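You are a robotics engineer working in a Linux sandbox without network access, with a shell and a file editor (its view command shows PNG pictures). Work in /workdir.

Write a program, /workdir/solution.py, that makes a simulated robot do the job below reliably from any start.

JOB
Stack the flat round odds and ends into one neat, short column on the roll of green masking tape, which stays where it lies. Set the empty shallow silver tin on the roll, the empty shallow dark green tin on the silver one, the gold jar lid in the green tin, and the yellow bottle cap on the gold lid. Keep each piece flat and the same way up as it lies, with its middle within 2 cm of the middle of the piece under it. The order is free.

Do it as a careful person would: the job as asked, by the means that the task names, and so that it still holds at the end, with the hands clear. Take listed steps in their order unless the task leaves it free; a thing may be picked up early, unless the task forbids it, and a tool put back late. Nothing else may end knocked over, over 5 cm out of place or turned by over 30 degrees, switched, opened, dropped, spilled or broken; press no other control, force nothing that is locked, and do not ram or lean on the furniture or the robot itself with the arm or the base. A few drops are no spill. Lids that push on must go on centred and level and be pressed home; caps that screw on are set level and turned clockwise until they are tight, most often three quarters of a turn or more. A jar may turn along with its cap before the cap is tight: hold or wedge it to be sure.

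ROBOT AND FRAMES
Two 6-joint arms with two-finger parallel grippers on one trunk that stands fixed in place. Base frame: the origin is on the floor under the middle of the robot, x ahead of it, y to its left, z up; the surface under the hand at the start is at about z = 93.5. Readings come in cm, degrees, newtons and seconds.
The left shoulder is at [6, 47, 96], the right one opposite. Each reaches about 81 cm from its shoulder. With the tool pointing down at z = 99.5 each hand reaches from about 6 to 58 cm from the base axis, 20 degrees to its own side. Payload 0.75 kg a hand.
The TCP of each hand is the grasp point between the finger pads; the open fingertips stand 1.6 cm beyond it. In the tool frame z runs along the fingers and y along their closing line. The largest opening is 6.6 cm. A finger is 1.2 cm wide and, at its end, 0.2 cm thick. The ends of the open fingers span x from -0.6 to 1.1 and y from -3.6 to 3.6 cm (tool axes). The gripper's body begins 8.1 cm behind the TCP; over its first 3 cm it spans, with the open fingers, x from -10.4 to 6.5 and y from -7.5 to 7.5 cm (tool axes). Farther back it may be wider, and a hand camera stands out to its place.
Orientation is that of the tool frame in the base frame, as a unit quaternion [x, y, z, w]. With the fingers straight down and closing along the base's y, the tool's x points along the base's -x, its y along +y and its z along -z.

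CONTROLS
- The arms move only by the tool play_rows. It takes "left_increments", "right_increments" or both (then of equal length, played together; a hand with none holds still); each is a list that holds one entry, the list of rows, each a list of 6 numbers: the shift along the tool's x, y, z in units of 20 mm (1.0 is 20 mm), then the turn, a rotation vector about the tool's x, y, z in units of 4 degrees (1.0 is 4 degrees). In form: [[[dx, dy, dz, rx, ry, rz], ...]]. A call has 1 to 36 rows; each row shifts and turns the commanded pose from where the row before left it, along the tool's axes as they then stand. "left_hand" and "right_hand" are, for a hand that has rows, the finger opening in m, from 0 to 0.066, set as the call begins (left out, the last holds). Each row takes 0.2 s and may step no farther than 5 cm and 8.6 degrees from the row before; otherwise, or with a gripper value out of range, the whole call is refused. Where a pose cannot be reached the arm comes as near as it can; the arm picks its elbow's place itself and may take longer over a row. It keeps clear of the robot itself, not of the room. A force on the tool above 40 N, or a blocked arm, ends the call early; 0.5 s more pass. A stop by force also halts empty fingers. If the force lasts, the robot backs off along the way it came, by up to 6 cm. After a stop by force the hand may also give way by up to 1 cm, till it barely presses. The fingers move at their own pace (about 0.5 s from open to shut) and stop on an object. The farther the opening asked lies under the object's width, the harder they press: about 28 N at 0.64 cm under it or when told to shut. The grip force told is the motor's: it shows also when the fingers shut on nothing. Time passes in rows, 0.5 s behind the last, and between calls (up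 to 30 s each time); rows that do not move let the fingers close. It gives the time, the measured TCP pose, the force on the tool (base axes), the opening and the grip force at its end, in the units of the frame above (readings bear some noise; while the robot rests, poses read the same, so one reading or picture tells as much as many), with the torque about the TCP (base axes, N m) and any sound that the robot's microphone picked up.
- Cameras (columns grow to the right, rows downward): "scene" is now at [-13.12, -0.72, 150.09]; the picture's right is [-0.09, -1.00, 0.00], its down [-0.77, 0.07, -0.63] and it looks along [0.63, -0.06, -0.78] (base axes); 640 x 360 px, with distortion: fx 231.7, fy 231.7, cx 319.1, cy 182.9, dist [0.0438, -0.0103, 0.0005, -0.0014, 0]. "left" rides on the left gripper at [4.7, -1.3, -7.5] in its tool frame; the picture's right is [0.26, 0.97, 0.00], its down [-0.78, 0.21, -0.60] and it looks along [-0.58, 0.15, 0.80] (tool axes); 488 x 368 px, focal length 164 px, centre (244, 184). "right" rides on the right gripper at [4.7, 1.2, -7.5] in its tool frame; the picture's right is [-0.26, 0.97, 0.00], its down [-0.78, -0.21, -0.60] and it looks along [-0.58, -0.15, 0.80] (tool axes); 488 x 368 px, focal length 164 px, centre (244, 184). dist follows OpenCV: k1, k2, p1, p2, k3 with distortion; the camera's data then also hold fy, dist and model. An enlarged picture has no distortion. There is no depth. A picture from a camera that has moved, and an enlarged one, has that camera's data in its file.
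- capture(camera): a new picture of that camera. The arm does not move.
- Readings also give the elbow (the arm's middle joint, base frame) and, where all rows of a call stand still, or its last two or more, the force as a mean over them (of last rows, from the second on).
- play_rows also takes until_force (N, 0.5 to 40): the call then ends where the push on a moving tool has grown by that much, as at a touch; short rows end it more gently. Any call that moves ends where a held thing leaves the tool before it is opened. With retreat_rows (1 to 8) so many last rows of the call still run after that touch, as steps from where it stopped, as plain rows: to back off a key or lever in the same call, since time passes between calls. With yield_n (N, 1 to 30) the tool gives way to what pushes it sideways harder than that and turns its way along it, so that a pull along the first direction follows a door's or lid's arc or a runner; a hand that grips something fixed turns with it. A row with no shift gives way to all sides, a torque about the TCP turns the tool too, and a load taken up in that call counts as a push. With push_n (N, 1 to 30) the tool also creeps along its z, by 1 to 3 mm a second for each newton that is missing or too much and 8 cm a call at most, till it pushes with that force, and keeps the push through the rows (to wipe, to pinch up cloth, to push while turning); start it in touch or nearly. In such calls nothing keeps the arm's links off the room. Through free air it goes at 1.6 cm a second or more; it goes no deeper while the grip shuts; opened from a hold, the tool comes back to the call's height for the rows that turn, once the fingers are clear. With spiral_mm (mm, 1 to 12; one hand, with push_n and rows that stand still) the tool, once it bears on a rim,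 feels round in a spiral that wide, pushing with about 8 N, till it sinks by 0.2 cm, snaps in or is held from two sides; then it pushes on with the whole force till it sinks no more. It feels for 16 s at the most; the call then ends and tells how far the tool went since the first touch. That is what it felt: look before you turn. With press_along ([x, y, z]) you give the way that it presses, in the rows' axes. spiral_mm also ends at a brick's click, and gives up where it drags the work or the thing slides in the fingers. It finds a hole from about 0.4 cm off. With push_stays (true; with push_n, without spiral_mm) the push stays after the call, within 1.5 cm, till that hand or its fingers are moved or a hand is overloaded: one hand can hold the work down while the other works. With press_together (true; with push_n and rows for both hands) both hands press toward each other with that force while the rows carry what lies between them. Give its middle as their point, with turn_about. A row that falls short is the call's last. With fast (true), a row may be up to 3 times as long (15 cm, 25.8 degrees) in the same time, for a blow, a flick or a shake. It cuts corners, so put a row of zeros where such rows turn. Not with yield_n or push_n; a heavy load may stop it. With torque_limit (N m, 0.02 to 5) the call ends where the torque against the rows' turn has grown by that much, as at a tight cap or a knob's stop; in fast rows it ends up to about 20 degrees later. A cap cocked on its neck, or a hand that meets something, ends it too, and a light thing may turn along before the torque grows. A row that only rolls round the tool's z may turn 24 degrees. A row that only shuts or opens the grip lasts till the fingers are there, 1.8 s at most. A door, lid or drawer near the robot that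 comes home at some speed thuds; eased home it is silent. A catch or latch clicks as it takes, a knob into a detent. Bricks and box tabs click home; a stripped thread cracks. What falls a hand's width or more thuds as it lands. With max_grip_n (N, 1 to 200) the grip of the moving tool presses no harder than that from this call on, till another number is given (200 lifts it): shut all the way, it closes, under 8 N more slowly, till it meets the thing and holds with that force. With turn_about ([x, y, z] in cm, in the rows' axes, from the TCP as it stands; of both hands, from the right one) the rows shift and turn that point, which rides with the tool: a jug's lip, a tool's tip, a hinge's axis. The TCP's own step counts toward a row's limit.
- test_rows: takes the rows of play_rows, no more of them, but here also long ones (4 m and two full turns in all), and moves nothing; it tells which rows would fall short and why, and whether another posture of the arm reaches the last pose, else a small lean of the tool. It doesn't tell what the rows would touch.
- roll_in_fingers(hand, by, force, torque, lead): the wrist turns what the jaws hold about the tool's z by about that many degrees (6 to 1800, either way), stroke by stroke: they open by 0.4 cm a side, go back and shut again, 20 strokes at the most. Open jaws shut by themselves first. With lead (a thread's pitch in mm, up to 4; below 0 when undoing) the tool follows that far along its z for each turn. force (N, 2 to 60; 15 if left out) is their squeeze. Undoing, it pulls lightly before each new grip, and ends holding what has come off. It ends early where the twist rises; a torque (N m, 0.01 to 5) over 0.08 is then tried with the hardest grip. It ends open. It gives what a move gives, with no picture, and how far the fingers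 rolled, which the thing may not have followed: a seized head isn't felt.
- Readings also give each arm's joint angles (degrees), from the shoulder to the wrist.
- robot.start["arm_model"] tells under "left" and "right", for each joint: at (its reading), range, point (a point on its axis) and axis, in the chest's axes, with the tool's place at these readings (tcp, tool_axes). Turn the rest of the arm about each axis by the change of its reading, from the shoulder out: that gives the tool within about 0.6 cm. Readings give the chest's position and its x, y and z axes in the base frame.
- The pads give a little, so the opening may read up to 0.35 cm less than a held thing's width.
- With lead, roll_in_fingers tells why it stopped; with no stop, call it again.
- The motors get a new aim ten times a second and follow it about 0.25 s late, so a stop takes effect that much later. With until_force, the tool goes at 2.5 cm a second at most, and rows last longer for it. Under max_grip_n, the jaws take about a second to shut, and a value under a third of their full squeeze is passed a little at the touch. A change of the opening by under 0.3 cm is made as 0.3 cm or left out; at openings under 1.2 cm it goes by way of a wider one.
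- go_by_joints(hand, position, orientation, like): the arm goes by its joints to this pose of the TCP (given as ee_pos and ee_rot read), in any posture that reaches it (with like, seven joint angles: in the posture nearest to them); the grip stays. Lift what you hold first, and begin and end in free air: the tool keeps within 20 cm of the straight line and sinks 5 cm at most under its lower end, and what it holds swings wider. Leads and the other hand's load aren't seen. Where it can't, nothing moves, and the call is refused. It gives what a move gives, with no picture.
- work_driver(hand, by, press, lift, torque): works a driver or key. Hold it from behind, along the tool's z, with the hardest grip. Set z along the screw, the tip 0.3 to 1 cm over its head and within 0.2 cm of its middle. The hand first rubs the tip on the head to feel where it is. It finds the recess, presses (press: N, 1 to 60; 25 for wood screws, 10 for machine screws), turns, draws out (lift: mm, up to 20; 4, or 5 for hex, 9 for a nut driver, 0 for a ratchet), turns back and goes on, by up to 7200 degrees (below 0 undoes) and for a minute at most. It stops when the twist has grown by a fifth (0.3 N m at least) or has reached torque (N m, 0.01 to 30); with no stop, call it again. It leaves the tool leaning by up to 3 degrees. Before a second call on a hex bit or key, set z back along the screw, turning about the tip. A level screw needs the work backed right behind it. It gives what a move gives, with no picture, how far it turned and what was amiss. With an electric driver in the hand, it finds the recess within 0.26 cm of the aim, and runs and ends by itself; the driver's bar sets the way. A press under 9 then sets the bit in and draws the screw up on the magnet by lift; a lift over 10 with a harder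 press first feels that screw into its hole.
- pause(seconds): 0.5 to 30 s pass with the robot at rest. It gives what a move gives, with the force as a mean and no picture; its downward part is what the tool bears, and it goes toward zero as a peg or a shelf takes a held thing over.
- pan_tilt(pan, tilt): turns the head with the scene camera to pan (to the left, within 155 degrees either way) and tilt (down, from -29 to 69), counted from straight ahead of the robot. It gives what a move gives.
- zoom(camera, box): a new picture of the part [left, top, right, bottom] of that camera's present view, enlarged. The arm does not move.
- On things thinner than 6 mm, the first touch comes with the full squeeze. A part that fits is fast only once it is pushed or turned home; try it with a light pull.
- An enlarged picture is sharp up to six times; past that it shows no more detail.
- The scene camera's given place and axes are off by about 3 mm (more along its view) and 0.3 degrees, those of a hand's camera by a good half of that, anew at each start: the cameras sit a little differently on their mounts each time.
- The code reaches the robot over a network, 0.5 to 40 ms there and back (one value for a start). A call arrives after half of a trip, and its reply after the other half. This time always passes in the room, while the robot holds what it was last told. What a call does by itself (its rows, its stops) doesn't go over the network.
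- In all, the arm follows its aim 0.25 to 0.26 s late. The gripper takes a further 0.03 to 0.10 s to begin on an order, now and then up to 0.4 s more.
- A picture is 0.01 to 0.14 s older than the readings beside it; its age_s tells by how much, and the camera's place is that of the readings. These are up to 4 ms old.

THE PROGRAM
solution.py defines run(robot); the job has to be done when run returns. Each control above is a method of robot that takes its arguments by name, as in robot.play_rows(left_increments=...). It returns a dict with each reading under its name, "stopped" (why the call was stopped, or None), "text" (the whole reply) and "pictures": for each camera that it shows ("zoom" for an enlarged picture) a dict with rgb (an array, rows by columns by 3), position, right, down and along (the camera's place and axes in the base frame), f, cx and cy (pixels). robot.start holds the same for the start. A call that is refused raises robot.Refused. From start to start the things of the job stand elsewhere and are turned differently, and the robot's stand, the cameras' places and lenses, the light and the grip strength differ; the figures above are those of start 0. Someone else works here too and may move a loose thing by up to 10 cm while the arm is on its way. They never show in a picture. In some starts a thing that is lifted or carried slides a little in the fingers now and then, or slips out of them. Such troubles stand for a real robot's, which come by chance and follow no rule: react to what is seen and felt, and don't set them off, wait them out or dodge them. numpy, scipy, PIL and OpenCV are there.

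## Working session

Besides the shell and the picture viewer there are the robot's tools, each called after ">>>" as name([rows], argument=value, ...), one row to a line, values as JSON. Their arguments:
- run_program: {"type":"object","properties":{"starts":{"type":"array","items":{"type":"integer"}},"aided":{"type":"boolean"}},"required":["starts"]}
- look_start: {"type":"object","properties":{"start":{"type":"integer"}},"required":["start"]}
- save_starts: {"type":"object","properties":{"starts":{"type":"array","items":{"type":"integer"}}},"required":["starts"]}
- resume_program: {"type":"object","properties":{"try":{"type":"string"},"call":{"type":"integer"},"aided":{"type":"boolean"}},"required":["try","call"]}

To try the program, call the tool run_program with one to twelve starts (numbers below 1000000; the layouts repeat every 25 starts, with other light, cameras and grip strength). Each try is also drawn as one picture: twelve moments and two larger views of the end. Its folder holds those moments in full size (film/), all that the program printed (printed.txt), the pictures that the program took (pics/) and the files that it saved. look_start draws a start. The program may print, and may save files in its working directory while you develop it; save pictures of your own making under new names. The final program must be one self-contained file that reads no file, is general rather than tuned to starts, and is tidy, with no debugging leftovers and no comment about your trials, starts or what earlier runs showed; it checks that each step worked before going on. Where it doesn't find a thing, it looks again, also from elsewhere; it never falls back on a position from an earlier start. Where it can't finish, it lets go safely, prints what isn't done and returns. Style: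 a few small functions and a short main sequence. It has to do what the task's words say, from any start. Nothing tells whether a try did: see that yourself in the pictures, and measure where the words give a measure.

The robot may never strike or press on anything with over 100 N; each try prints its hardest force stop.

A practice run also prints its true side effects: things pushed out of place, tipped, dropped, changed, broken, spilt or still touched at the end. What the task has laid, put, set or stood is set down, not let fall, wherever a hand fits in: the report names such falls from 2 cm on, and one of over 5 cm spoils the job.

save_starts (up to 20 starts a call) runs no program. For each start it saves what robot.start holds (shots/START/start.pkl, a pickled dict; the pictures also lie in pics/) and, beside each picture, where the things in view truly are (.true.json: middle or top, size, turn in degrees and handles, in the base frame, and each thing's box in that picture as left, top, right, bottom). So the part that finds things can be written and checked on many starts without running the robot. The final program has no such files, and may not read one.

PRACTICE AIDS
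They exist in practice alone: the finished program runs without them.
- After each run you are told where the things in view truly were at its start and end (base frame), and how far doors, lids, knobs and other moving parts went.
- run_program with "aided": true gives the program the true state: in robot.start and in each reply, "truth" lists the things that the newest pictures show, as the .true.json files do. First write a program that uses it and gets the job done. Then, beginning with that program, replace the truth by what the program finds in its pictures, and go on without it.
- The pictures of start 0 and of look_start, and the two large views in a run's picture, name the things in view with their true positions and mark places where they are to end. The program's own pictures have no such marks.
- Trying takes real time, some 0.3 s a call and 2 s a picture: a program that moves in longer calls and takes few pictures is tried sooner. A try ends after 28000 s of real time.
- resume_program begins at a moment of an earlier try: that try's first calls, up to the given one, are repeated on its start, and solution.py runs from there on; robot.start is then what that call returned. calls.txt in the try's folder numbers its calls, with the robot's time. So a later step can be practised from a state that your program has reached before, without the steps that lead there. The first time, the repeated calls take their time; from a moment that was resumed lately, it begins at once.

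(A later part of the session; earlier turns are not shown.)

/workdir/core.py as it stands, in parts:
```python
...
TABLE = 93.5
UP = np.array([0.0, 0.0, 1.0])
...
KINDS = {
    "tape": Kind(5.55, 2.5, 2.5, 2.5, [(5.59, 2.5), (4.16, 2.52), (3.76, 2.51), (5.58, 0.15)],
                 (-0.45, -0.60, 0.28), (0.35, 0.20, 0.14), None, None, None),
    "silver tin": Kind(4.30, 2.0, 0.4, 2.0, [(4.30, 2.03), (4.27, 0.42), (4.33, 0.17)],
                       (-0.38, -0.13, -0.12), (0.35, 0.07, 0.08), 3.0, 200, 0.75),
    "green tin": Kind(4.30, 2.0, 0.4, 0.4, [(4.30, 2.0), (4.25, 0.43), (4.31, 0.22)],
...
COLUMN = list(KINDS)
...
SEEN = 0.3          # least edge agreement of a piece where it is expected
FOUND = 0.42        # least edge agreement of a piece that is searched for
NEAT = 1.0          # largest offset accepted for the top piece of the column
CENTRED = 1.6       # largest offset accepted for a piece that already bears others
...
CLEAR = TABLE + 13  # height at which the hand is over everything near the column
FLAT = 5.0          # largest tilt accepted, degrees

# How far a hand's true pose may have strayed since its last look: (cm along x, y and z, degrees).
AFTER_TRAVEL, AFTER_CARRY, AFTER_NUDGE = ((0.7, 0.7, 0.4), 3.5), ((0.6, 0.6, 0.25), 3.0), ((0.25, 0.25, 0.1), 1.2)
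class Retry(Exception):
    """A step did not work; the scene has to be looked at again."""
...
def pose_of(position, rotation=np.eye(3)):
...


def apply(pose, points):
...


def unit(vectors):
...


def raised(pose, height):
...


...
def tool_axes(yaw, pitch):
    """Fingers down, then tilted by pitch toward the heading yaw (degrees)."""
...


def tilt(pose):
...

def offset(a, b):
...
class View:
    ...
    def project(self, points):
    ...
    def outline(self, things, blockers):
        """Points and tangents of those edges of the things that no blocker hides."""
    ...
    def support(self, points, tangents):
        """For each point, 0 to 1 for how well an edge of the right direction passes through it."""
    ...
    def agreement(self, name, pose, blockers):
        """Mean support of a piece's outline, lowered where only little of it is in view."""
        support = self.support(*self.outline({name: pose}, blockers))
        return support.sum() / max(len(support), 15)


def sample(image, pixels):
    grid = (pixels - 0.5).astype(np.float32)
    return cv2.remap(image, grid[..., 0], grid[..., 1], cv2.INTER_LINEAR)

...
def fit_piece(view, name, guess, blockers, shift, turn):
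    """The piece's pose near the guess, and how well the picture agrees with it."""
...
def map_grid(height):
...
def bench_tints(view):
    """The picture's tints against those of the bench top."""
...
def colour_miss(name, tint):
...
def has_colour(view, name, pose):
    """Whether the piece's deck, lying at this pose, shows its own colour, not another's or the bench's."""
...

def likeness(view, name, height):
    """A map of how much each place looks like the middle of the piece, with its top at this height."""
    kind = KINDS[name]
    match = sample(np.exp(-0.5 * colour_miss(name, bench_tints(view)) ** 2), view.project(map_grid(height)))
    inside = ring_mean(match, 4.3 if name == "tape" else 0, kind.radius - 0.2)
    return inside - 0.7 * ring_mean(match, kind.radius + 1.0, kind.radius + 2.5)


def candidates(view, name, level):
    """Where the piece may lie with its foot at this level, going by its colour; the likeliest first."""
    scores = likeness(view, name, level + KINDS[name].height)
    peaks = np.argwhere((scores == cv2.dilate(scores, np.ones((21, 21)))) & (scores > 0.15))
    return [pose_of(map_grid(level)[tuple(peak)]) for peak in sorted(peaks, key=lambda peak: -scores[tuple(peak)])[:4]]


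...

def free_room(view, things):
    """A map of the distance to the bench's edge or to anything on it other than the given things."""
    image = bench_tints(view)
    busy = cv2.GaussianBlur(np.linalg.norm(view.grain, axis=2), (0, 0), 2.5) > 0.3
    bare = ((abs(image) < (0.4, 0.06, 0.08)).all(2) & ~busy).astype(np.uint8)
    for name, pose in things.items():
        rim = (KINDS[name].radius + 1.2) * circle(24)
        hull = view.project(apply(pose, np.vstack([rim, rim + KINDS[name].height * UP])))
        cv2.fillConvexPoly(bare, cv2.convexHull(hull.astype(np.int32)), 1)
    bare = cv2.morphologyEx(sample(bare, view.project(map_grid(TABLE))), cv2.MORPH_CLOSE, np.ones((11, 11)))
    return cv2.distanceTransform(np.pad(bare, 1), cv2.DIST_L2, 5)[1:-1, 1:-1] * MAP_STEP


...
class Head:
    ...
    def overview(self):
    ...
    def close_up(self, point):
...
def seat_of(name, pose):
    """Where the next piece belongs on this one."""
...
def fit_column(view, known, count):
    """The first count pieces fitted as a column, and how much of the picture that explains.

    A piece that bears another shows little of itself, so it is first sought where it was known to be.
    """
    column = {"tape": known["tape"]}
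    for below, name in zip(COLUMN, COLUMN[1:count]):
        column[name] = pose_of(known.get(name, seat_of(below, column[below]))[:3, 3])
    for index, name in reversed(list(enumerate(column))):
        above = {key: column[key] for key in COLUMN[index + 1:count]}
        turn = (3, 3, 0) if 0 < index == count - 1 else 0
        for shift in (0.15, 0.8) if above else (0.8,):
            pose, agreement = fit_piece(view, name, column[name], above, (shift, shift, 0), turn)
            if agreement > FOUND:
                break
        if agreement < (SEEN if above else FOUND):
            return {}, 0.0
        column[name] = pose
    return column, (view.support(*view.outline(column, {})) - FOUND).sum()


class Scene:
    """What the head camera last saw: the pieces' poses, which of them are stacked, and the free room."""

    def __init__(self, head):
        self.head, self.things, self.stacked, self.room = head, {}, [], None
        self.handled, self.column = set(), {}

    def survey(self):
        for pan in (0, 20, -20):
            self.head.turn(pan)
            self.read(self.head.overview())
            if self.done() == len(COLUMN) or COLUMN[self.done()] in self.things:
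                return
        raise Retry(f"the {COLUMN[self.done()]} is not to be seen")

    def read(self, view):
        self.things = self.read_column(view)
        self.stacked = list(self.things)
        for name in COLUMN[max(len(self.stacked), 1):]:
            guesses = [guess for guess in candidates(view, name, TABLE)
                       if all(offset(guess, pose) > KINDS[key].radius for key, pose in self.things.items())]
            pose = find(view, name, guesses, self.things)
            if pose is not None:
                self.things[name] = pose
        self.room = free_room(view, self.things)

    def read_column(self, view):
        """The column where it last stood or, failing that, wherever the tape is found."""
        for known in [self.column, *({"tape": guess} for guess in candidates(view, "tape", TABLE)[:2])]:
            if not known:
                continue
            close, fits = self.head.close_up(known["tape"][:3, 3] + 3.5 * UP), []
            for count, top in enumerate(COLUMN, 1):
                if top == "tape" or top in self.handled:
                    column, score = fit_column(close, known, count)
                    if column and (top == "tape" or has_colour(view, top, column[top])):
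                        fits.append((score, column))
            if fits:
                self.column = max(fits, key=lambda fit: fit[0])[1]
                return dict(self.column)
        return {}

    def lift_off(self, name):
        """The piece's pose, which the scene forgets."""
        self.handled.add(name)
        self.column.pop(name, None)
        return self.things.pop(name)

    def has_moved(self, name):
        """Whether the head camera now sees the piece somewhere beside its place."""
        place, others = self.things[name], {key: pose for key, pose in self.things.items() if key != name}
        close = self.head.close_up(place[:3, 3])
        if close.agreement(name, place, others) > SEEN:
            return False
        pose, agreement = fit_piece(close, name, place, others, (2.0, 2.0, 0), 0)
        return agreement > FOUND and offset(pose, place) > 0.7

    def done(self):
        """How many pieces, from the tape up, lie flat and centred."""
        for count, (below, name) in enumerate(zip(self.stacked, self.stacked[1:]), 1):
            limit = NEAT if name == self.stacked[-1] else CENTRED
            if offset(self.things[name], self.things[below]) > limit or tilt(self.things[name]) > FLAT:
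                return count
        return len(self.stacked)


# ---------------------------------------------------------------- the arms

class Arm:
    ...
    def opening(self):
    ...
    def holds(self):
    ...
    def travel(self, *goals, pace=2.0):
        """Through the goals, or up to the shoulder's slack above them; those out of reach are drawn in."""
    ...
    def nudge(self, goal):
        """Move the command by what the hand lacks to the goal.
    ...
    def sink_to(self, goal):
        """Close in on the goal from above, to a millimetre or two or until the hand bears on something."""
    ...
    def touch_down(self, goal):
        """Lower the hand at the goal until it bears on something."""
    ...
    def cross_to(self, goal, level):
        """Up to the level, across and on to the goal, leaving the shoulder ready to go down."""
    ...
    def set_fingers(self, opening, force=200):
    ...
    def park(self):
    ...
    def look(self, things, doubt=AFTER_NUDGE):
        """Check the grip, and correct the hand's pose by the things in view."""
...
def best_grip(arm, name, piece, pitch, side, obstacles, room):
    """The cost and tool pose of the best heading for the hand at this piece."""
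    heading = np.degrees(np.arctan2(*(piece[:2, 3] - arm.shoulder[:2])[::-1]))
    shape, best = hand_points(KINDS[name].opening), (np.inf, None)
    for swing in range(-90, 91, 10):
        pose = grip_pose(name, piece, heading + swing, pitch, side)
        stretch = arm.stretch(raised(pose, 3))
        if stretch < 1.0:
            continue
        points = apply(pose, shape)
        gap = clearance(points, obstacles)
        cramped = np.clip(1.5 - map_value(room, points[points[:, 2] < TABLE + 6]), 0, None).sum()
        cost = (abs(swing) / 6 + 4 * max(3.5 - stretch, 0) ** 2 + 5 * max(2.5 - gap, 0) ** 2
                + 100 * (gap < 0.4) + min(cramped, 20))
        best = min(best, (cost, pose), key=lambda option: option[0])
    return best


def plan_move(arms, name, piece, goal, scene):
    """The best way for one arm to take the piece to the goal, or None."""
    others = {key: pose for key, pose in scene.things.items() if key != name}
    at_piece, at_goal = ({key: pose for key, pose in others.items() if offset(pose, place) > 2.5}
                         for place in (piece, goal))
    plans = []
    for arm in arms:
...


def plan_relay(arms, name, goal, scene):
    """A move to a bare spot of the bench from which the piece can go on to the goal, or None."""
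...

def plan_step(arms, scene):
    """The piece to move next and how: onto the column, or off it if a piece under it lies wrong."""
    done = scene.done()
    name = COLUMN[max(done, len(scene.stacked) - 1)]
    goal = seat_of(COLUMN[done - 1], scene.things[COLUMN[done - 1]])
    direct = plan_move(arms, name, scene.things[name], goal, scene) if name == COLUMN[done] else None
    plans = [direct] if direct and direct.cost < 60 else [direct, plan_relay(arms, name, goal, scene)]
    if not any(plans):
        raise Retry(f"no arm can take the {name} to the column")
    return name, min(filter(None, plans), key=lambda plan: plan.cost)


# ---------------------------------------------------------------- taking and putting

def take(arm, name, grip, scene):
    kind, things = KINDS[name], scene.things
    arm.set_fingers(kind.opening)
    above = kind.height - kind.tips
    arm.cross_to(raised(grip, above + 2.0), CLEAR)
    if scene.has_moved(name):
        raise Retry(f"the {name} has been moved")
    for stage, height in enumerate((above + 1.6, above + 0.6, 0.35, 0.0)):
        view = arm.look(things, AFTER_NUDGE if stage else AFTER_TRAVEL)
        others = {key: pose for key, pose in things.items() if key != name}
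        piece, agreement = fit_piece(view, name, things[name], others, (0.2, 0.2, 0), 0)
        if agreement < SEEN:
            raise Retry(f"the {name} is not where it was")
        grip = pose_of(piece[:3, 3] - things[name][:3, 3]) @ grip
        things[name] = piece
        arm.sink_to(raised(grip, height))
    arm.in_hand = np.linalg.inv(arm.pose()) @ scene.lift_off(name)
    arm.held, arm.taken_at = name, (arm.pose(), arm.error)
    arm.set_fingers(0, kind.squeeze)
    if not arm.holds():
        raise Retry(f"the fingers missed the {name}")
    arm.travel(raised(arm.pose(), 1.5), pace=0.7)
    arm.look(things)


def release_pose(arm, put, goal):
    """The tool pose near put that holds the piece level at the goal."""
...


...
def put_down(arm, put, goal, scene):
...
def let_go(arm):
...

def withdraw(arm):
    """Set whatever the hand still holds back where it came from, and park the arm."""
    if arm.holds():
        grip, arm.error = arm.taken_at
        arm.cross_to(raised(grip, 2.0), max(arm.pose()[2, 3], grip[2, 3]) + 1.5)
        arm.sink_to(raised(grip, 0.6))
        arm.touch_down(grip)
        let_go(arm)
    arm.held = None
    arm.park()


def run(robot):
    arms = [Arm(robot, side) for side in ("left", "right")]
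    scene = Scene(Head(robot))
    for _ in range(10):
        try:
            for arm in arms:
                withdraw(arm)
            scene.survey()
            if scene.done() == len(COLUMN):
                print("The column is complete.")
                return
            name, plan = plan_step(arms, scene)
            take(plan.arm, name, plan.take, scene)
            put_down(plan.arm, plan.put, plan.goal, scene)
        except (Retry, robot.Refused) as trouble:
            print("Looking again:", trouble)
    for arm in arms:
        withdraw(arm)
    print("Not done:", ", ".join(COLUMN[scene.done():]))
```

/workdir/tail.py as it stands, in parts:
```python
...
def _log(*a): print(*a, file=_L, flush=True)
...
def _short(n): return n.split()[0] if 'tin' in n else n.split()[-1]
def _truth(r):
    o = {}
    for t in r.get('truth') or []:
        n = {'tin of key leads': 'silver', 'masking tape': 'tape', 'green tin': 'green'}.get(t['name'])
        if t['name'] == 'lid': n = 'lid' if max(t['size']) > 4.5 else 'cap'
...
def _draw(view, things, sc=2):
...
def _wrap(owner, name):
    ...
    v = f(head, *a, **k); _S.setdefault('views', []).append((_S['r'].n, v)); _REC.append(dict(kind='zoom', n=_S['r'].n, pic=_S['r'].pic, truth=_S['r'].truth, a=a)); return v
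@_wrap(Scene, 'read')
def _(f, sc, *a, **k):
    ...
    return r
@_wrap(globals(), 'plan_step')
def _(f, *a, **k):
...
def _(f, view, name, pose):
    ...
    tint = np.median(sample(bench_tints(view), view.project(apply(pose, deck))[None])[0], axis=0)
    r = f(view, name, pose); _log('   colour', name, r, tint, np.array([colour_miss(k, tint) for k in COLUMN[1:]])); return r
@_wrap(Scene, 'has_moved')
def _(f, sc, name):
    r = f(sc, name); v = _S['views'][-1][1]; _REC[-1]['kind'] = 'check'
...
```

```bash
cd /workdir && cp core.py core_v2.py && python3 - <<'EOF'
s = open('core.py').read()
def rep(a, b):
    global s
    assert s.count(a) == 1, (s.count(a), a)
    s = s.replace(a, b)
def between(a, b): return s[s.index(a):s.index(b)]

rep(between('class Scene:', '# ---------------------------------------------------------------- the arms'), '''class Scene:
    """The pieces' poses as last seen, which of them form the column, and the free room on the bench."""

    def __init__(self, head):
        self.head, self.things, self.column, self.room = head, {}, {}, None
        self.handled = set()    # pieces that a hand has lifted
        self.askew = set()      # loose pieces that do not lie flat on the bench

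    def survey(self, pan):
        self.head.turn(pan)
        view = self.head.overview()
        self.things, self.askew = self.read_column(view), set()
        if self.things:
            self.read_loose(view)
            if self.wanted() in self.handled.difference(self.column):
                self.read_fallen(view, self.wanted())
            self.room = free_room(view, self.things)

    def read_column(self, view):
        """The column where it last stood or, failing that, wherever the tape is found."""
        for known in filter(None, [self.column, *({"tape": guess} for guess in candidates(view, "tape"))]):
            close, fits = self.head.close_up(known["tape"][:3, 3] + 3.5 * UP), []
            for count, top in enumerate(COLUMN, 1):
                if top == "tape" or top in self.handled:
                    column, score = fit_column(close, known, count)
                    if column and (top == "tape" or has_colour(view, top, column[top])):
                        fits.append((score, column))
            if fits:
                self.column = max(fits, key=lambda fit: fit[0])[1]
                return dict(self.column)
        return {}

    def read_loose(self, view):
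        """Add the missing pieces that the view shows lying flat on the bench."""
        for name in [name for name in COLUMN if name not in self.things]:
            fits = [fit_piece(view, name, guess, self.things, (0.8, 0.8, 0), 0) for guess in candidates(view, name)
                    if all(offset(guess, pose) > KINDS[key].radius for key, pose in self.things.items())]
            pose, agreement = max(fits, key=lambda fit: fit[1], default=(None, 0))
            if agreement > FOUND:
                self.things[name] = pose

    def read_fallen(self, view, name):
        """Look closely at a piece that has left a hand, as it may lean or lie on something."""
        others, fits = self.others(name), []
        for spot in [self.things.pop(name)] if name in self.things else candidates(view, name)[:2]:
            close, ray = self.head.close_up(spot[:3, 3]), view.pose[:3, 3] - spot[:3, 3]
            for lift in (0, 0.5, 2, 3.5, 5, 6.5):
                pose, free = pose_of(spot[:3, 3] + lift * ray / ray[2]), np.sign(lift)
                for picture, shift, turn in ((view, 0.8, 15), (close, 0.4, 6)):
                    pose, agreement = fit_piece(picture, name, pose, others, shift * np.array([1, 1, free / 2]),
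                                                free * turn * np.array([1, 1, 0]))
                if agreement > FOUND and has_colour(view, name, pose):
                    fits.append((close.evidence({name: pose}, others) * (1 - 0.2 * free), free, pose))
        if fits:
            _, free, self.things[name] = max(fits, key=lambda fit: fit[0])
            self.askew = {name} if free else set()

    def has_moved(self, name):
        """Whether the head camera now sees the piece somewhere beside its place."""
        place, others = self.things[name], self.others(name)
        close = self.head.close_up(place[:3, 3])
        if close.agreement(name, place, others) > SEEN:
            return False
        pose, agreement = fit_piece(close, name, place, others, (2.0, 2.0, 0), 0)
        return agreement > FOUND and offset(pose, place) > 0.7

    def others(self, name):
        return {key: pose for key, pose in self.things.items() if key != name}

    def lift_off(self, name):
        """The piece's pose, which the scene forgets."""
        self.handled.add(name)
        self.column.pop(name, None)
        return self.things.pop(name)

    def wanted(self):
        """The lowest piece that does not yet lie flat and centred on the column, or None."""
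        if "tape" not in self.things:
            return "tape"
        for below, name, above in zip(COLUMN, COLUMN[1:], COLUMN[2:] + [None]):
            if name not in self.column or tilt(self.column[name]) > FLAT:
                return name
            if offset(self.column[name], self.column[below]) > (CENTRED if above in self.column else NEAT):
                return name
        return None

    def sees_wanted(self):
        return self.wanted() in (None, *self.things)


''')
rep(between('def candidates(view', 'def free_room('), '''def candidates(view, name):
    """Where on the bench the piece may lie, going by its colour; the likeliest first."""
    scores = likeness(view, name)
    peaks = np.argwhere((scores == cv2.dilate(scores, np.ones((21, 21)))) & (scores > 0.15))
    return [pose_of(map_grid(TABLE)[tuple(peak)]) for peak in sorted(peaks, key=lambda peak: -scores[tuple(peak)])[:4]]


''')
rep('''def likeness(view, name, height):
    """A map of how much each place looks like the middle of the piece, with its top at this height."""
    kind = KINDS[name]
    match = sample(np.exp(-0.5 * colour_miss(name, bench_tints(view)) ** 2), view.project(map_grid(height)))
''', '''def likeness(view, name):
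    """A map of how much each place on the bench looks like the middle of the piece."""
    kind = KINDS[name]
    match = np.exp(-0.5 * colour_miss(name, bench_tints(view)) ** 2) * (view.mask == 0)
    match = sample(match, view.project(map_grid(TABLE + kind.height)))
''')
rep('''        return support.sum() / max(len(support), 15)
''', '''        return support.sum() / max(len(support), 15)

    def evidence(self, things, blockers):
        """How much of the picture the things explain."""
        return (self.support(*self.outline(things, blockers)) - SEEN).sum()
''')
rep("    return column, (view.support(*view.outline(column, {})) - FOUND).sum()\n", "    return column, view.evidence(column, {})\n")
rep('''        return (self.support(*self.outline(things, blockers)) - SEEN).sum()''', '''        return (self.support(*self.outline(things, blockers)) - FOUND).sum()''')

rep('''    others = {key: pose for key, pose in scene.things.items() if key != name}
    at_piece, at_goal = ({key: pose for key, pose in others.items() if offset(pose, place) > 2.5}
''', '''    at_piece, at_goal = ({key: pose for key, pose in scene.others(name).items() if offset(pose, place) > 2.5}
''')
rep('''        if stretch < 1.0:
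            continue
        points = apply(pose, shape)
''', '''        points = apply(pose, shape)
        if stretch < 1.0 or points[:, 2].min() < TABLE + 0.1:
            continue
''')
rep(between('def plan_step(', '# ---------------------------------------------------------------- taking and putting'), '''def plan_step(arms, scene):
    """The piece to move next and how: onto the column, or off it if a piece under it lies wrong."""
    wanted = scene.wanted()
    name, below = list(scene.column)[-1] if wanted in scene.column else wanted, COLUMN[COLUMN.index(wanted) - 1]
    goal = seat_of(below, scene.things[below])
    direct = plan_move(arms, name, scene.things[name], goal, scene) if name == wanted else None
    plans = [direct] if direct and direct.cost < 60 else [direct, plan_relay(arms, name, goal, scene)]
    if not any(plans):
        raise Retry(f"no arm can take the {name} to the column")
    return name, min(filter(None, plans), key=lambda plan: plan.cost)


''')
rep(between('def take(arm', 'def release_pose('), '''def take(arm, name, grip, scene):
    kind, things, others = KINDS[name], scene.things, scene.others(name)
    above, askew = kind.height - kind.tips, name in scene.askew
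    arm.set_fingers(kind.opening)
    arm.cross_to(raised(grip, above + (3.5 if askew else 2.0)), CLEAR)
    if scene.has_moved(name):
        raise Retry(f"the {name} has been moved")
    for stage, height in enumerate((above + 1.6, above + 0.6, 0.35, 0.0)):
        unsure = askew and stage == 0
        view = arm.look(others if unsure else things, AFTER_NUDGE if stage else AFTER_TRAVEL)
        doubt = (1.0, (8, 8, 0)) if unsure else ((0.2, 0.2, 0), 0)
        piece, agreement = fit_piece(view, name, things[name], others, *doubt)
        if agreement < SEEN:
            raise Retry(f"the {name} is not where it was")
        grip, things[name] = piece @ np.linalg.inv(things[name]) @ grip, piece
        arm.sink_to(pose_of(height * piece[:3, 2]) @ grip)
    arm.in_hand = np.linalg.inv(arm.pose()) @ scene.lift_off(name)
    arm.held, arm.taken_at = name, (arm.pose(), arm.error)
    arm.set_fingers(0, kind.squeeze)
    if not arm.holds():
        raise Retry(f"the fingers missed the {name}")
    arm.travel(raised(arm.pose(), 1.5), pace=0.7)
    arm.look(others)


''')
s = s[:s.index('def withdraw(arm):')] + '''def withdraw(arm):
    """Set whatever the hand still holds back where it came from, and park the arm."""
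    if arm.held:
        arm.set_fingers(0, KINDS[arm.held].squeeze)
    if arm.holds():
        grip, arm.error = arm.taken_at
        arm.cross_to(raised(grip, 2.0), max(arm.pose()[2, 3], grip[2, 3]) + 1.5)
        arm.nudge(raised(grip, 1.0))
        arm.touch_down(grip)
        let_go(arm)
    arm.held = None
    arm.park()


def look_from_above(arm, scene):
    """Search for loose pieces with the hand's camera, from beside and over the column."""
    toward = unit((scene.things["tape"][:3, 3] - arm.shoulder) * [1, 1, 0])
    axes = tool_axes(np.degrees(np.arctan2(toward[1], toward[0])), 0)
    arm.set_fingers(6.6)
    arm.travel(pose_of(scene.things["tape"][:3, 3] - 6 * toward + 18 * UP, axes))
    scene.read_loose(arm.look(scene.things, AFTER_TRAVEL))
    arm.park()


def look_around(arms, scene):
    """Look from one place after another until the column and the piece it wants are seen."""
    for pan in (0, 20, -20):
        scene.survey(pan)
        if scene.sees_wanted():
            return
    for arm in arms if scene.things else ():
        look_from_above(arm, scene)
        if scene.sees_wanted():
            return
    raise Retry(f"the {scene.wanted()} is not to be seen")


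def run(robot):
    arms = [Arm(robot, side) for side in ("left", "right")]
    scene = Scene(Head(robot))
    for moves_left in range(MOVES, -1, -1):
        try:
            for arm in arms:
                withdraw(arm)
            look_around(arms, scene)
            if scene.wanted() is None:
                print("The column is complete.")
                return
            if moves_left:
                name, plan = plan_step(arms, scene)
                take(plan.arm, name, plan.take, scene)
                put_down(plan.arm, plan.put, plan.goal, scene)
        except (Retry, robot.Refused) as trouble:
            print("Looking again:", trouble)
    print(f"Not done: the column is not right from the {scene.wanted()} up.")
'''
rep('''FLAT = 5.0          # largest tilt accepted, degrees
''', '''FLAT = 5.0          # largest tilt accepted, degrees
MOVES = 14          # the most attempts to move a piece
''')
open('core.py', 'w').write(s)

t = open('tail.py').read()
a, b = t.index("@_wrap(Scene, 'read')"), t.index("@_wrap(globals(), 'plan_step')")
t = t[:a] + '''@_wrap(Scene, 'survey')
def _(f, sc, *a, **k):
    _S['views'] = []; before = (dict(sc.column), set(sc.handled)); i = len(_REC)
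    r = f(sc, *a, **k); _REC[i]['before'] = before
    _log(f"survey#{_S['r'].n} stacked {len(sc.column)} wants {sc.wanted()} askew {sc.askew or ''}", ' '.join(f"{_short(n)} {p[:3,3]} t{tilt(p):.0f} {max(v.agreement(n,p,sc.things) for _, v in _S['views']):.2f}" for n, p in sc.things.items()))
    if _REC[i]['truth']: _log('   truth', _REC[i]['truth'])
    for n, v in _S['views']: cv2.imwrite(f"d{n:03d}.jpg", _draw(v, sc.things))
    return r
''' + t[b:]
t = t.replace("r = f(view, name, pose); _log('   colour', name, r, tint, np.array([colour_miss(k, tint) for k in COLUMN[1:]])); return r",
              "r = f(view, name, pose)\n    if not r: _log('   colour', name, r, tint, np.array([colour_miss(k, tint) for k in COLUMN[1:]]))\n    return r")
open('tail.py', 'w').write(t)
EOF
cat > mkfault.py <<'EOF'
"""dev only: solution.py with faults injected, keyed by layout"""
import sys, json, glob
L = {}
for i in range(25):
    T = json.load(open(glob.glob(f'shots/{i}/pics/*scene*.true.json')[0]))
    T = T if isinstance(T, list) else T.get('things', T)
    L[i] = [t['centre'][:2] for t in T if t['name'] == 'tin of key leads'][0]
F = eval(sys.argv[1])
src = open('core.py').read() + open('tail.py').read() + f'''
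_LAY, _F = {L!r}, {F!r}
''' + '''
def _faults():
    if 'f' not in _S:
        p = _truth(_S['r'].start)['silver'][0][:2]
        _S['f'] = list(_F.get(min(_LAY, key=lambda i: np.linalg.norm(np.subtract(_LAY[i], p))), []))
    return _S['f']
def _pop(kind, name):
    for x in _faults():
        if x[0] == kind and x[1] == _short(name): _S['f'].remove(x); _log('FAULT', x); return x
@_wrap(globals(), 'put_down')
def _(f, arm, put, goal, scene):
    name = arm.held
    x = _pop('drop', name)
    if x:
        ref = scene.things[{_short(n): n for n in COLUMN}[x[2]]]
        where = pose_of(ref[:3, 3] + x[3]); hover = release_pose(arm, put, where)
        arm.cross_to(hover, max(hover[2, 3], release_pose(arm, put, goal)[2, 3] + 3.5)); arm.nudge(hover)
        arm.set_fingers(arm.opening() + 1.5); arm.travel(raised(arm.pose(), 2.0)); arm.set_fingers(0)
        raise Retry('slipped')
    x = _pop('off', name)
    if x:
        goal = pose_of([x[2], x[3], 0]) @ goal
        if len(x) > 4: globals()['NEAT'] = 9
    elif NEAT > 5: globals()['NEAT'] = 1.0
    if _pop('abort', name):
        arm.cross_to(raised(release_pose(arm, put, goal), 4), release_pose(arm, put, goal)[2, 3] + 4); raise Retry('abort')
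    return f(arm, put, goal, scene)
@_wrap(Scene, 'read_loose')
def _(f, sc, view):
    f(sc, view)
    for x in _faults():
        if x[0] == 'blind' and view.focal > 200:
            for n in list(sc.things):
                if _short(n) == x[1] and n not in sc.column: sc.things.pop(n)
    if view.focal < 200: _log('   from above', {n: p[:3, 3] for n, p in sc.things.items()})
'''
open('solution.py', 'w').write(src)
EOF
python3 mkfault.py "{0:[('drop','silver','tape',(-2,5.5,3.0)),('drop','lid','green',(0.5,2.8,2.6))], 1:[('off','silver',-1.5,-1.7,1),('blind','cap')], 4:[('drop','green','cap',(1.5,1,3.0)),('drop','cap','lid',(-2.5,1.5,2.0))], 5:[('abort','silver'),('off','green',-1.5,1.8),('abort','lid'),('drop','cap','tape',(-6,2,6))]}" && python3 -c "import solution"; rm -f dev.txt
```

```text
(no output)
```

>>> run_program(starts=[0,1,4,5], aided=true)

```text
start 0: the program ran to its end; ended at 294 s after 212 calls; force stops 0; side effects: none; picture: runs/014_start0/film.png
truly, at the start (base frame, cm): tin of key leads middle [39.4, 30.5, 94.5], turned 86.0 degrees; masking tape middle [47.0, 5.0, 94.7], turned -90.0 degrees; green tin middle [34.0, -17.5, 94.5], turned -65.0 degrees; lid middle [38.0, 13.0, 94.2], turned -90.0 degrees; lid middle [38.0, -3.0, 94.1], turned -90.0 degrees; loose bare key middle [55.5, -12.3, 97.3], turned -90.0 degrees; kitchen scale tare button middle [58.4, 27.5, 95.4], slid to -0.0 (shut 0.0, open 0.2); mixing cup middle [62.0, 16.0, 97.8], turned -90.0 degrees; loose bare key middle [58.8, -12.3, 97.3], turned -90.0 degrees; key cradle middle [58.8, -13.5, 95.1], turned -90.0 degrees; loose bare key middle [62.1, -12.3, 97.3], turned -90.0 degrees; glue pot switch middle [66.4, -1.7, 98.2], turned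 to -14.0 degrees (shut -14.0, open 14.0); kitchen scale middle [67.0, 33.0, 94.4], turned -90.0 degrees
truly, at the end (base frame, cm): tin of key leads middle [47.0, 5.0, 97.0], turned 86.0 degrees; masking tape middle [47.0, 5.0, 94.7], turned -90.0 degrees; green tin middle [47.3, 5.1, 99.0], turned -76.0 degrees; lid middle [47.5, 4.8, 99.1], turned -92.0 degrees; lid middle [47.5, 4.8, 100.5], turned -92.0 degrees; polishing rag middle [41.2, 59.5, 93.8], its own corners [[30.1, 68.2, 93.8], [32.8, 48.5, 94.1], [52.3, 51.1, 93.9], [49.9, 70.5, 93.8]], 100% lying open; sanding block middle [60.0, 53.0, 95.0], turned -10.0 degrees; white keytop middle [65.0, -48.5, 95.6], turned -90.0 degrees; white keytop middle [65.0, -45.0, 95.6], turned -90.0 degrees; white keytop middle [65.0, -52.0, 95.6], turned -90.0 degrees; white keytop middle [65.0, -55.5, 95.6], turned -90.0 degrees; white keytop middle [65.0, -59.0, 95.6], turned -90.0 degrees; white keytop middle [65.0, -62.5, 95.6], turned -90.0 degrees; keytop rack middle [64.7, -59.0, 95.0], turned -90.0 degrees; white keytop middle [65.0, -66.0, 95.6], turned -90.0 degrees
truly, parts that move: kitchen scale tare button slides from 0 (shut) to 2 (open) mm: -0 at the start, -0 to -0 on the way, -0 at the end; glue pot switch turns from -14 (shut) to 14 (open) degrees: -14 at the start, -14 to -14 on the way, -14 at the end; jacket thermometer needle turns from 0 (shut) to 270 (open) degrees: 0 at the start, 0 to 0 on the way, 0 at the end
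Looking again: slipped
Looking again: slipped
The column is complete.

start 1: the program ran to its end; ended at 384 s after 292 calls; force stops 0; side effects: none; picture: runs/014_start1/film.png
truly, at the start (base frame, cm): tin of key leads middle [39.7, 41.0, 94.5], turned -33.0 degrees; masking tape middle [47.0, 15.0, 94.7], turned -90.0 degrees; green tin middle [33.7, -5.6, 94.5], turned 157.0 degrees; lid middle [38.0, 23.0, 94.2], turned -90.0 degrees; lid middle [38.0, 7.0, 94.1], turned -90.0 degrees; white keytop middle [65.0, -45.5, 95.6], turned -90.0 degrees; white keytop middle [65.0, -49.0, 95.6], turned -90.0 degrees; white keytop middle [65.0, -42.0, 95.6], turned -90.0 degrees; white keytop middle [65.0, -52.5, 95.6], turned -90.0 degrees; white keytop middle [65.0, -38.5, 95.6], turned -90.0 degrees; white keytop middle [65.0, -56.0, 95.6], turned -90.0 degrees; mixing cup middle [62.0, 26.0, 97.8], turned -90.0 degrees; white keytop middle [65.0, -35.0, 95.6], turned -90.0 degrees; white keytop middle [65.0, -59.5, 95.6], turned -90.0 degrees; keytop rack middle [64.7, -49.0, 95.0], turned -90.0 degrees; white keytop middle [65.0, -63.0, 95.6], turned -90.0 degrees
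truly, at the end (base frame, cm): tin of key leads middle [47.0, 14.9, 97.0], turned -64.0 degrees; masking tape middle [47.0, 15.0, 94.7], turned -90.0 degrees; green tin middle [47.2, 15.6, 99.0], turned -171.0 degrees; lid middle [47.2, 15.7, 99.1], turned -90.0 degrees; lid middle [47.3, 15.5, 100.5], turned -77.0 degrees; polishing rag middle [41.2, 69.5, 93.8], its own corners [[30.1, 78.2, 93.8], [32.8, 58.5, 94.1], [52.3, 61.1, 93.9], [49.9, 80.5, 93.8]], 100% lying open; kitchen scale tare button middle [58.4, 37.5, 95.4], slid to -0.0 (shut 0.0, open 0.2); white keytop middle [65.0, -45.5, 95.6], turned -90.0 degrees; white keytop middle [65.0, -49.0, 95.6], turned -90.0 degrees; white keytop middle [65.0, -42.0, 95.6], turned -90.0 degrees; white keytop middle [65.0, -52.5, 95.6], turned -90.0 degrees; white keytop middle [65.0, -38.5, 95.6], turned -90.0 degrees; white keytop middle [65.0, -56.0, 95.6], turned -90.0 degrees; sanding block middle [60.0, 63.0, 95.0], turned -10.0 degrees; white keytop middle [65.0, -35.0, 95.6], turned -90.0 degrees; white keytop middle [65.0, -59.5, 95.6], turned -90.0 degrees
truly, parts that move: kitchen scale tare button slides from 0 (shut) to 2 (open) mm: -0 at the start, -0 to -0 on the way, -0 at the end; glue pot switch turns from -14 (shut) to 14 (open) degrees: -14 at the start, -14 to -14 on the way, -14 at the end
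Looking again: the silver tin has been moved
The column is complete.

start 4: the program ran to its end; ended at 289 s after 211 calls; force stops 0; side effects: none; picture: runs/014_start4/film.png
truly, at the start (base frame, cm): tin of key leads middle [44.5, 18.9, 94.5], turned 81.0 degrees; masking tape middle [42.0, 0.0, 94.7], turned -90.0 degrees; green tin middle [27.1, -18.5, 94.5], turned 85.0 degrees; lid middle [33.0, 8.0, 94.2], turned -90.0 degrees; lid middle [33.0, -8.0, 94.1], turned -90.0 degrees; loose bare key middle [50.5, -17.3, 97.3], turned -90.0 degrees; loose bare key middle [53.8, -17.3, 97.3], turned -90.0 degrees; mixing cup middle [57.0, 11.0, 97.8], turned -90.0 degrees; kitchen scale tare button middle [53.4, 22.5, 95.4], slid to -0.0 (shut 0.0, open 0.2); key cradle middle [53.8, -18.5, 95.1], turned -90.0 degrees; loose bare key middle [57.1, -17.3, 97.3], turned -90.0 degrees; glue pot switch middle [61.4, -6.7, 98.2], turned to -14.0 degrees (shut -14.0, open 14.0); kitchen scale middle [62.0, 28.0, 94.4], turned -90.0 degrees
truly, at the end (base frame, cm): tin of key leads middle [42.1, 0.0, 97.0], turned 59.0 degrees; masking tape middle [42.0, 0.0, 94.7], turned -90.0 degrees; green tin middle [42.3, 0.0, 99.0], turned 79.0 degrees; lid middle [42.4, -0.4, 99.1], turned -86.0 degrees; lid middle [42.3, -0.4, 100.5], turned -178.0 degrees; polishing rag middle [36.2, 54.5, 93.8], its own corners [[25.1, 63.2, 93.8], [27.8, 43.5, 94.1], [47.3, 46.1, 93.9], [45.0, 65.4, 93.8]], 100% lying open; sanding block middle [55.0, 48.0, 95.0], turned -10.0 degrees; white keytop middle [60.0, -50.0, 95.6], turned -90.0 degrees; white keytop middle [60.0, -53.5, 95.6], turned -90.0 degrees; white keytop middle [60.0, -57.0, 95.6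], turned -90.0 degrees; white keytop middle [60.0, -60.5, 95.6], turned -90.0 degrees; white keytop middle [60.0, -64.0, 95.6], turned -90.0 degrees; white keytop middle [60.0, -67.5, 95.6], turned -90.0 degrees; loose bare key middle [50.5, -17.3, 97.3], turned -90.0 degrees; keytop rack middle [59.7, -64.0, 95.0], turned -90.0 degrees; white keytop middle [60.0, -71.0, 95.6], turned -90.0 degrees
truly, parts that move: kitchen scale tare button slides from 0 (shut) to 2 (open) mm: -0 at the start, -0 to -0 on the way, -0 at the end; glue pot switch turns from -14 (shut) to 14 (open) degrees: -14 at the start, -14 to -14 on the way, -14 at the end; jacket thermometer needle turns from 0 (shut) to 270 (open) degrees: 0 at the start, 0 to 0 on the way, 0 at the end
Looking again: slipped
Looking again: slipped
The column is complete.

start 5: the program ran to its end; ended at 442 s after 320 calls; force stops 0; side effects: none; picture: runs/014_start5/film.png
truly, at the start (base frame, cm): tin of key leads middle [34.3, 42.6, 94.5], turned 32.0 degrees; masking tape middle [42.0, 15.0, 94.7], turned -90.0 degrees; green tin middle [30.8, -3.6, 94.5], turned 99.0 degrees; lid middle [33.0, 23.0, 94.2], turned -90.0 degrees; lid middle [33.0, 7.0, 94.1], turned -90.0 degrees; kitchen scale tare button middle [53.4, 37.5, 95.4], slid to -0.0 (shut 0.0, open 0.2); kitchen scale middle [62.0, 43.0, 94.4], turned -90.0 degrees; mixing cup middle [57.0, 26.0, 97.8], turned -90.0 degrees; sanding block middle [55.0, 63.0, 95.0], turned -10.0 degrees; polishing rag middle [36.2, 69.5, 93.8], its own corners [[25.1, 78.2, 93.8], [27.8, 58.5, 94.1], [47.3, 61.1, 93.9], [44.9, 80.5, 93.8]], 100% lying open; white keytop middle [60.0, -45.5, 95.6], turned -90.0 degrees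; white keytop middle [60.0, -49.0, 95.6], turned -90.0 degrees; white keytop middle [60.0, -42.0, 95.6], turned -90.0 degrees; white keytop middle [60.0, -52.5, 95.6], turned -90.0 degrees; white keytop middle [60.0, -38.5, 95.6], turned -90.0 degrees; white keytop middle [60.0, -56.0, 95.6], turned -90.0 degrees
truly, at the end (base frame, cm): tin of key leads middle [42.4, 15.1, 97.0], turned -3.0 degrees; masking tape middle [42.0, 15.0, 94.7], turned -90.0 degrees; green tin middle [42.7, 15.6, 99.0], turned 115.0 degrees; lid middle [42.8, 15.1, 99.1], turned -76.0 degrees; lid middle [42.5, 15.1, 100.5], turned -128.0 degrees; polishing rag middle [36.2, 69.5, 93.8], its own corners [[25.1, 78.2, 93.8], [27.8, 58.5, 94.1], [47.3, 61.1, 93.9], [44.9, 80.5, 93.8]], 100% lying open; white keytop middle [60.0, -45.5, 95.6], turned -90.0 degrees; white keytop middle [60.0, -49.0, 95.6], turned -90.0 degrees; white keytop middle [60.0, -42.0, 95.6], turned -90.0 degrees; white keytop middle [60.0, -52.5, 95.6], turned -90.0 degrees; white keytop middle [60.0, -38.5, 95.6], turned -90.0 degrees; white keytop middle [60.0, -56.0, 95.6], turned -90.0 degrees; sanding block middle [55.0, 63.0, 95.0], turned -10.0 degrees; white keytop middle [60.0, -35.0, 95.6], turned -90.0 degrees; white keytop middle [60.0, -59.5, 95.6], turned -90.0 degrees; keytop rack middle [59.7, -49.0, 95.0], turned -90.0 degrees
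truly, parts that move: kitchen scale tare button slides from 0 (shut) to 2 (open) mm: -0 at the start, -0 to -0 on the way, -0 at the end; glue pot switch turns from -14 (shut) to 14 (open) degrees: -14 at the start, -14 to -14 on the way, -14 at the end; jacket thermometer needle turns from 0 (shut) to 270 (open) degrees: 0 at the start, 0 to 0 on the way, 0 at the end
Looking again: abort
Looking again: abort
Looking again: slipped
The column is complete.
```

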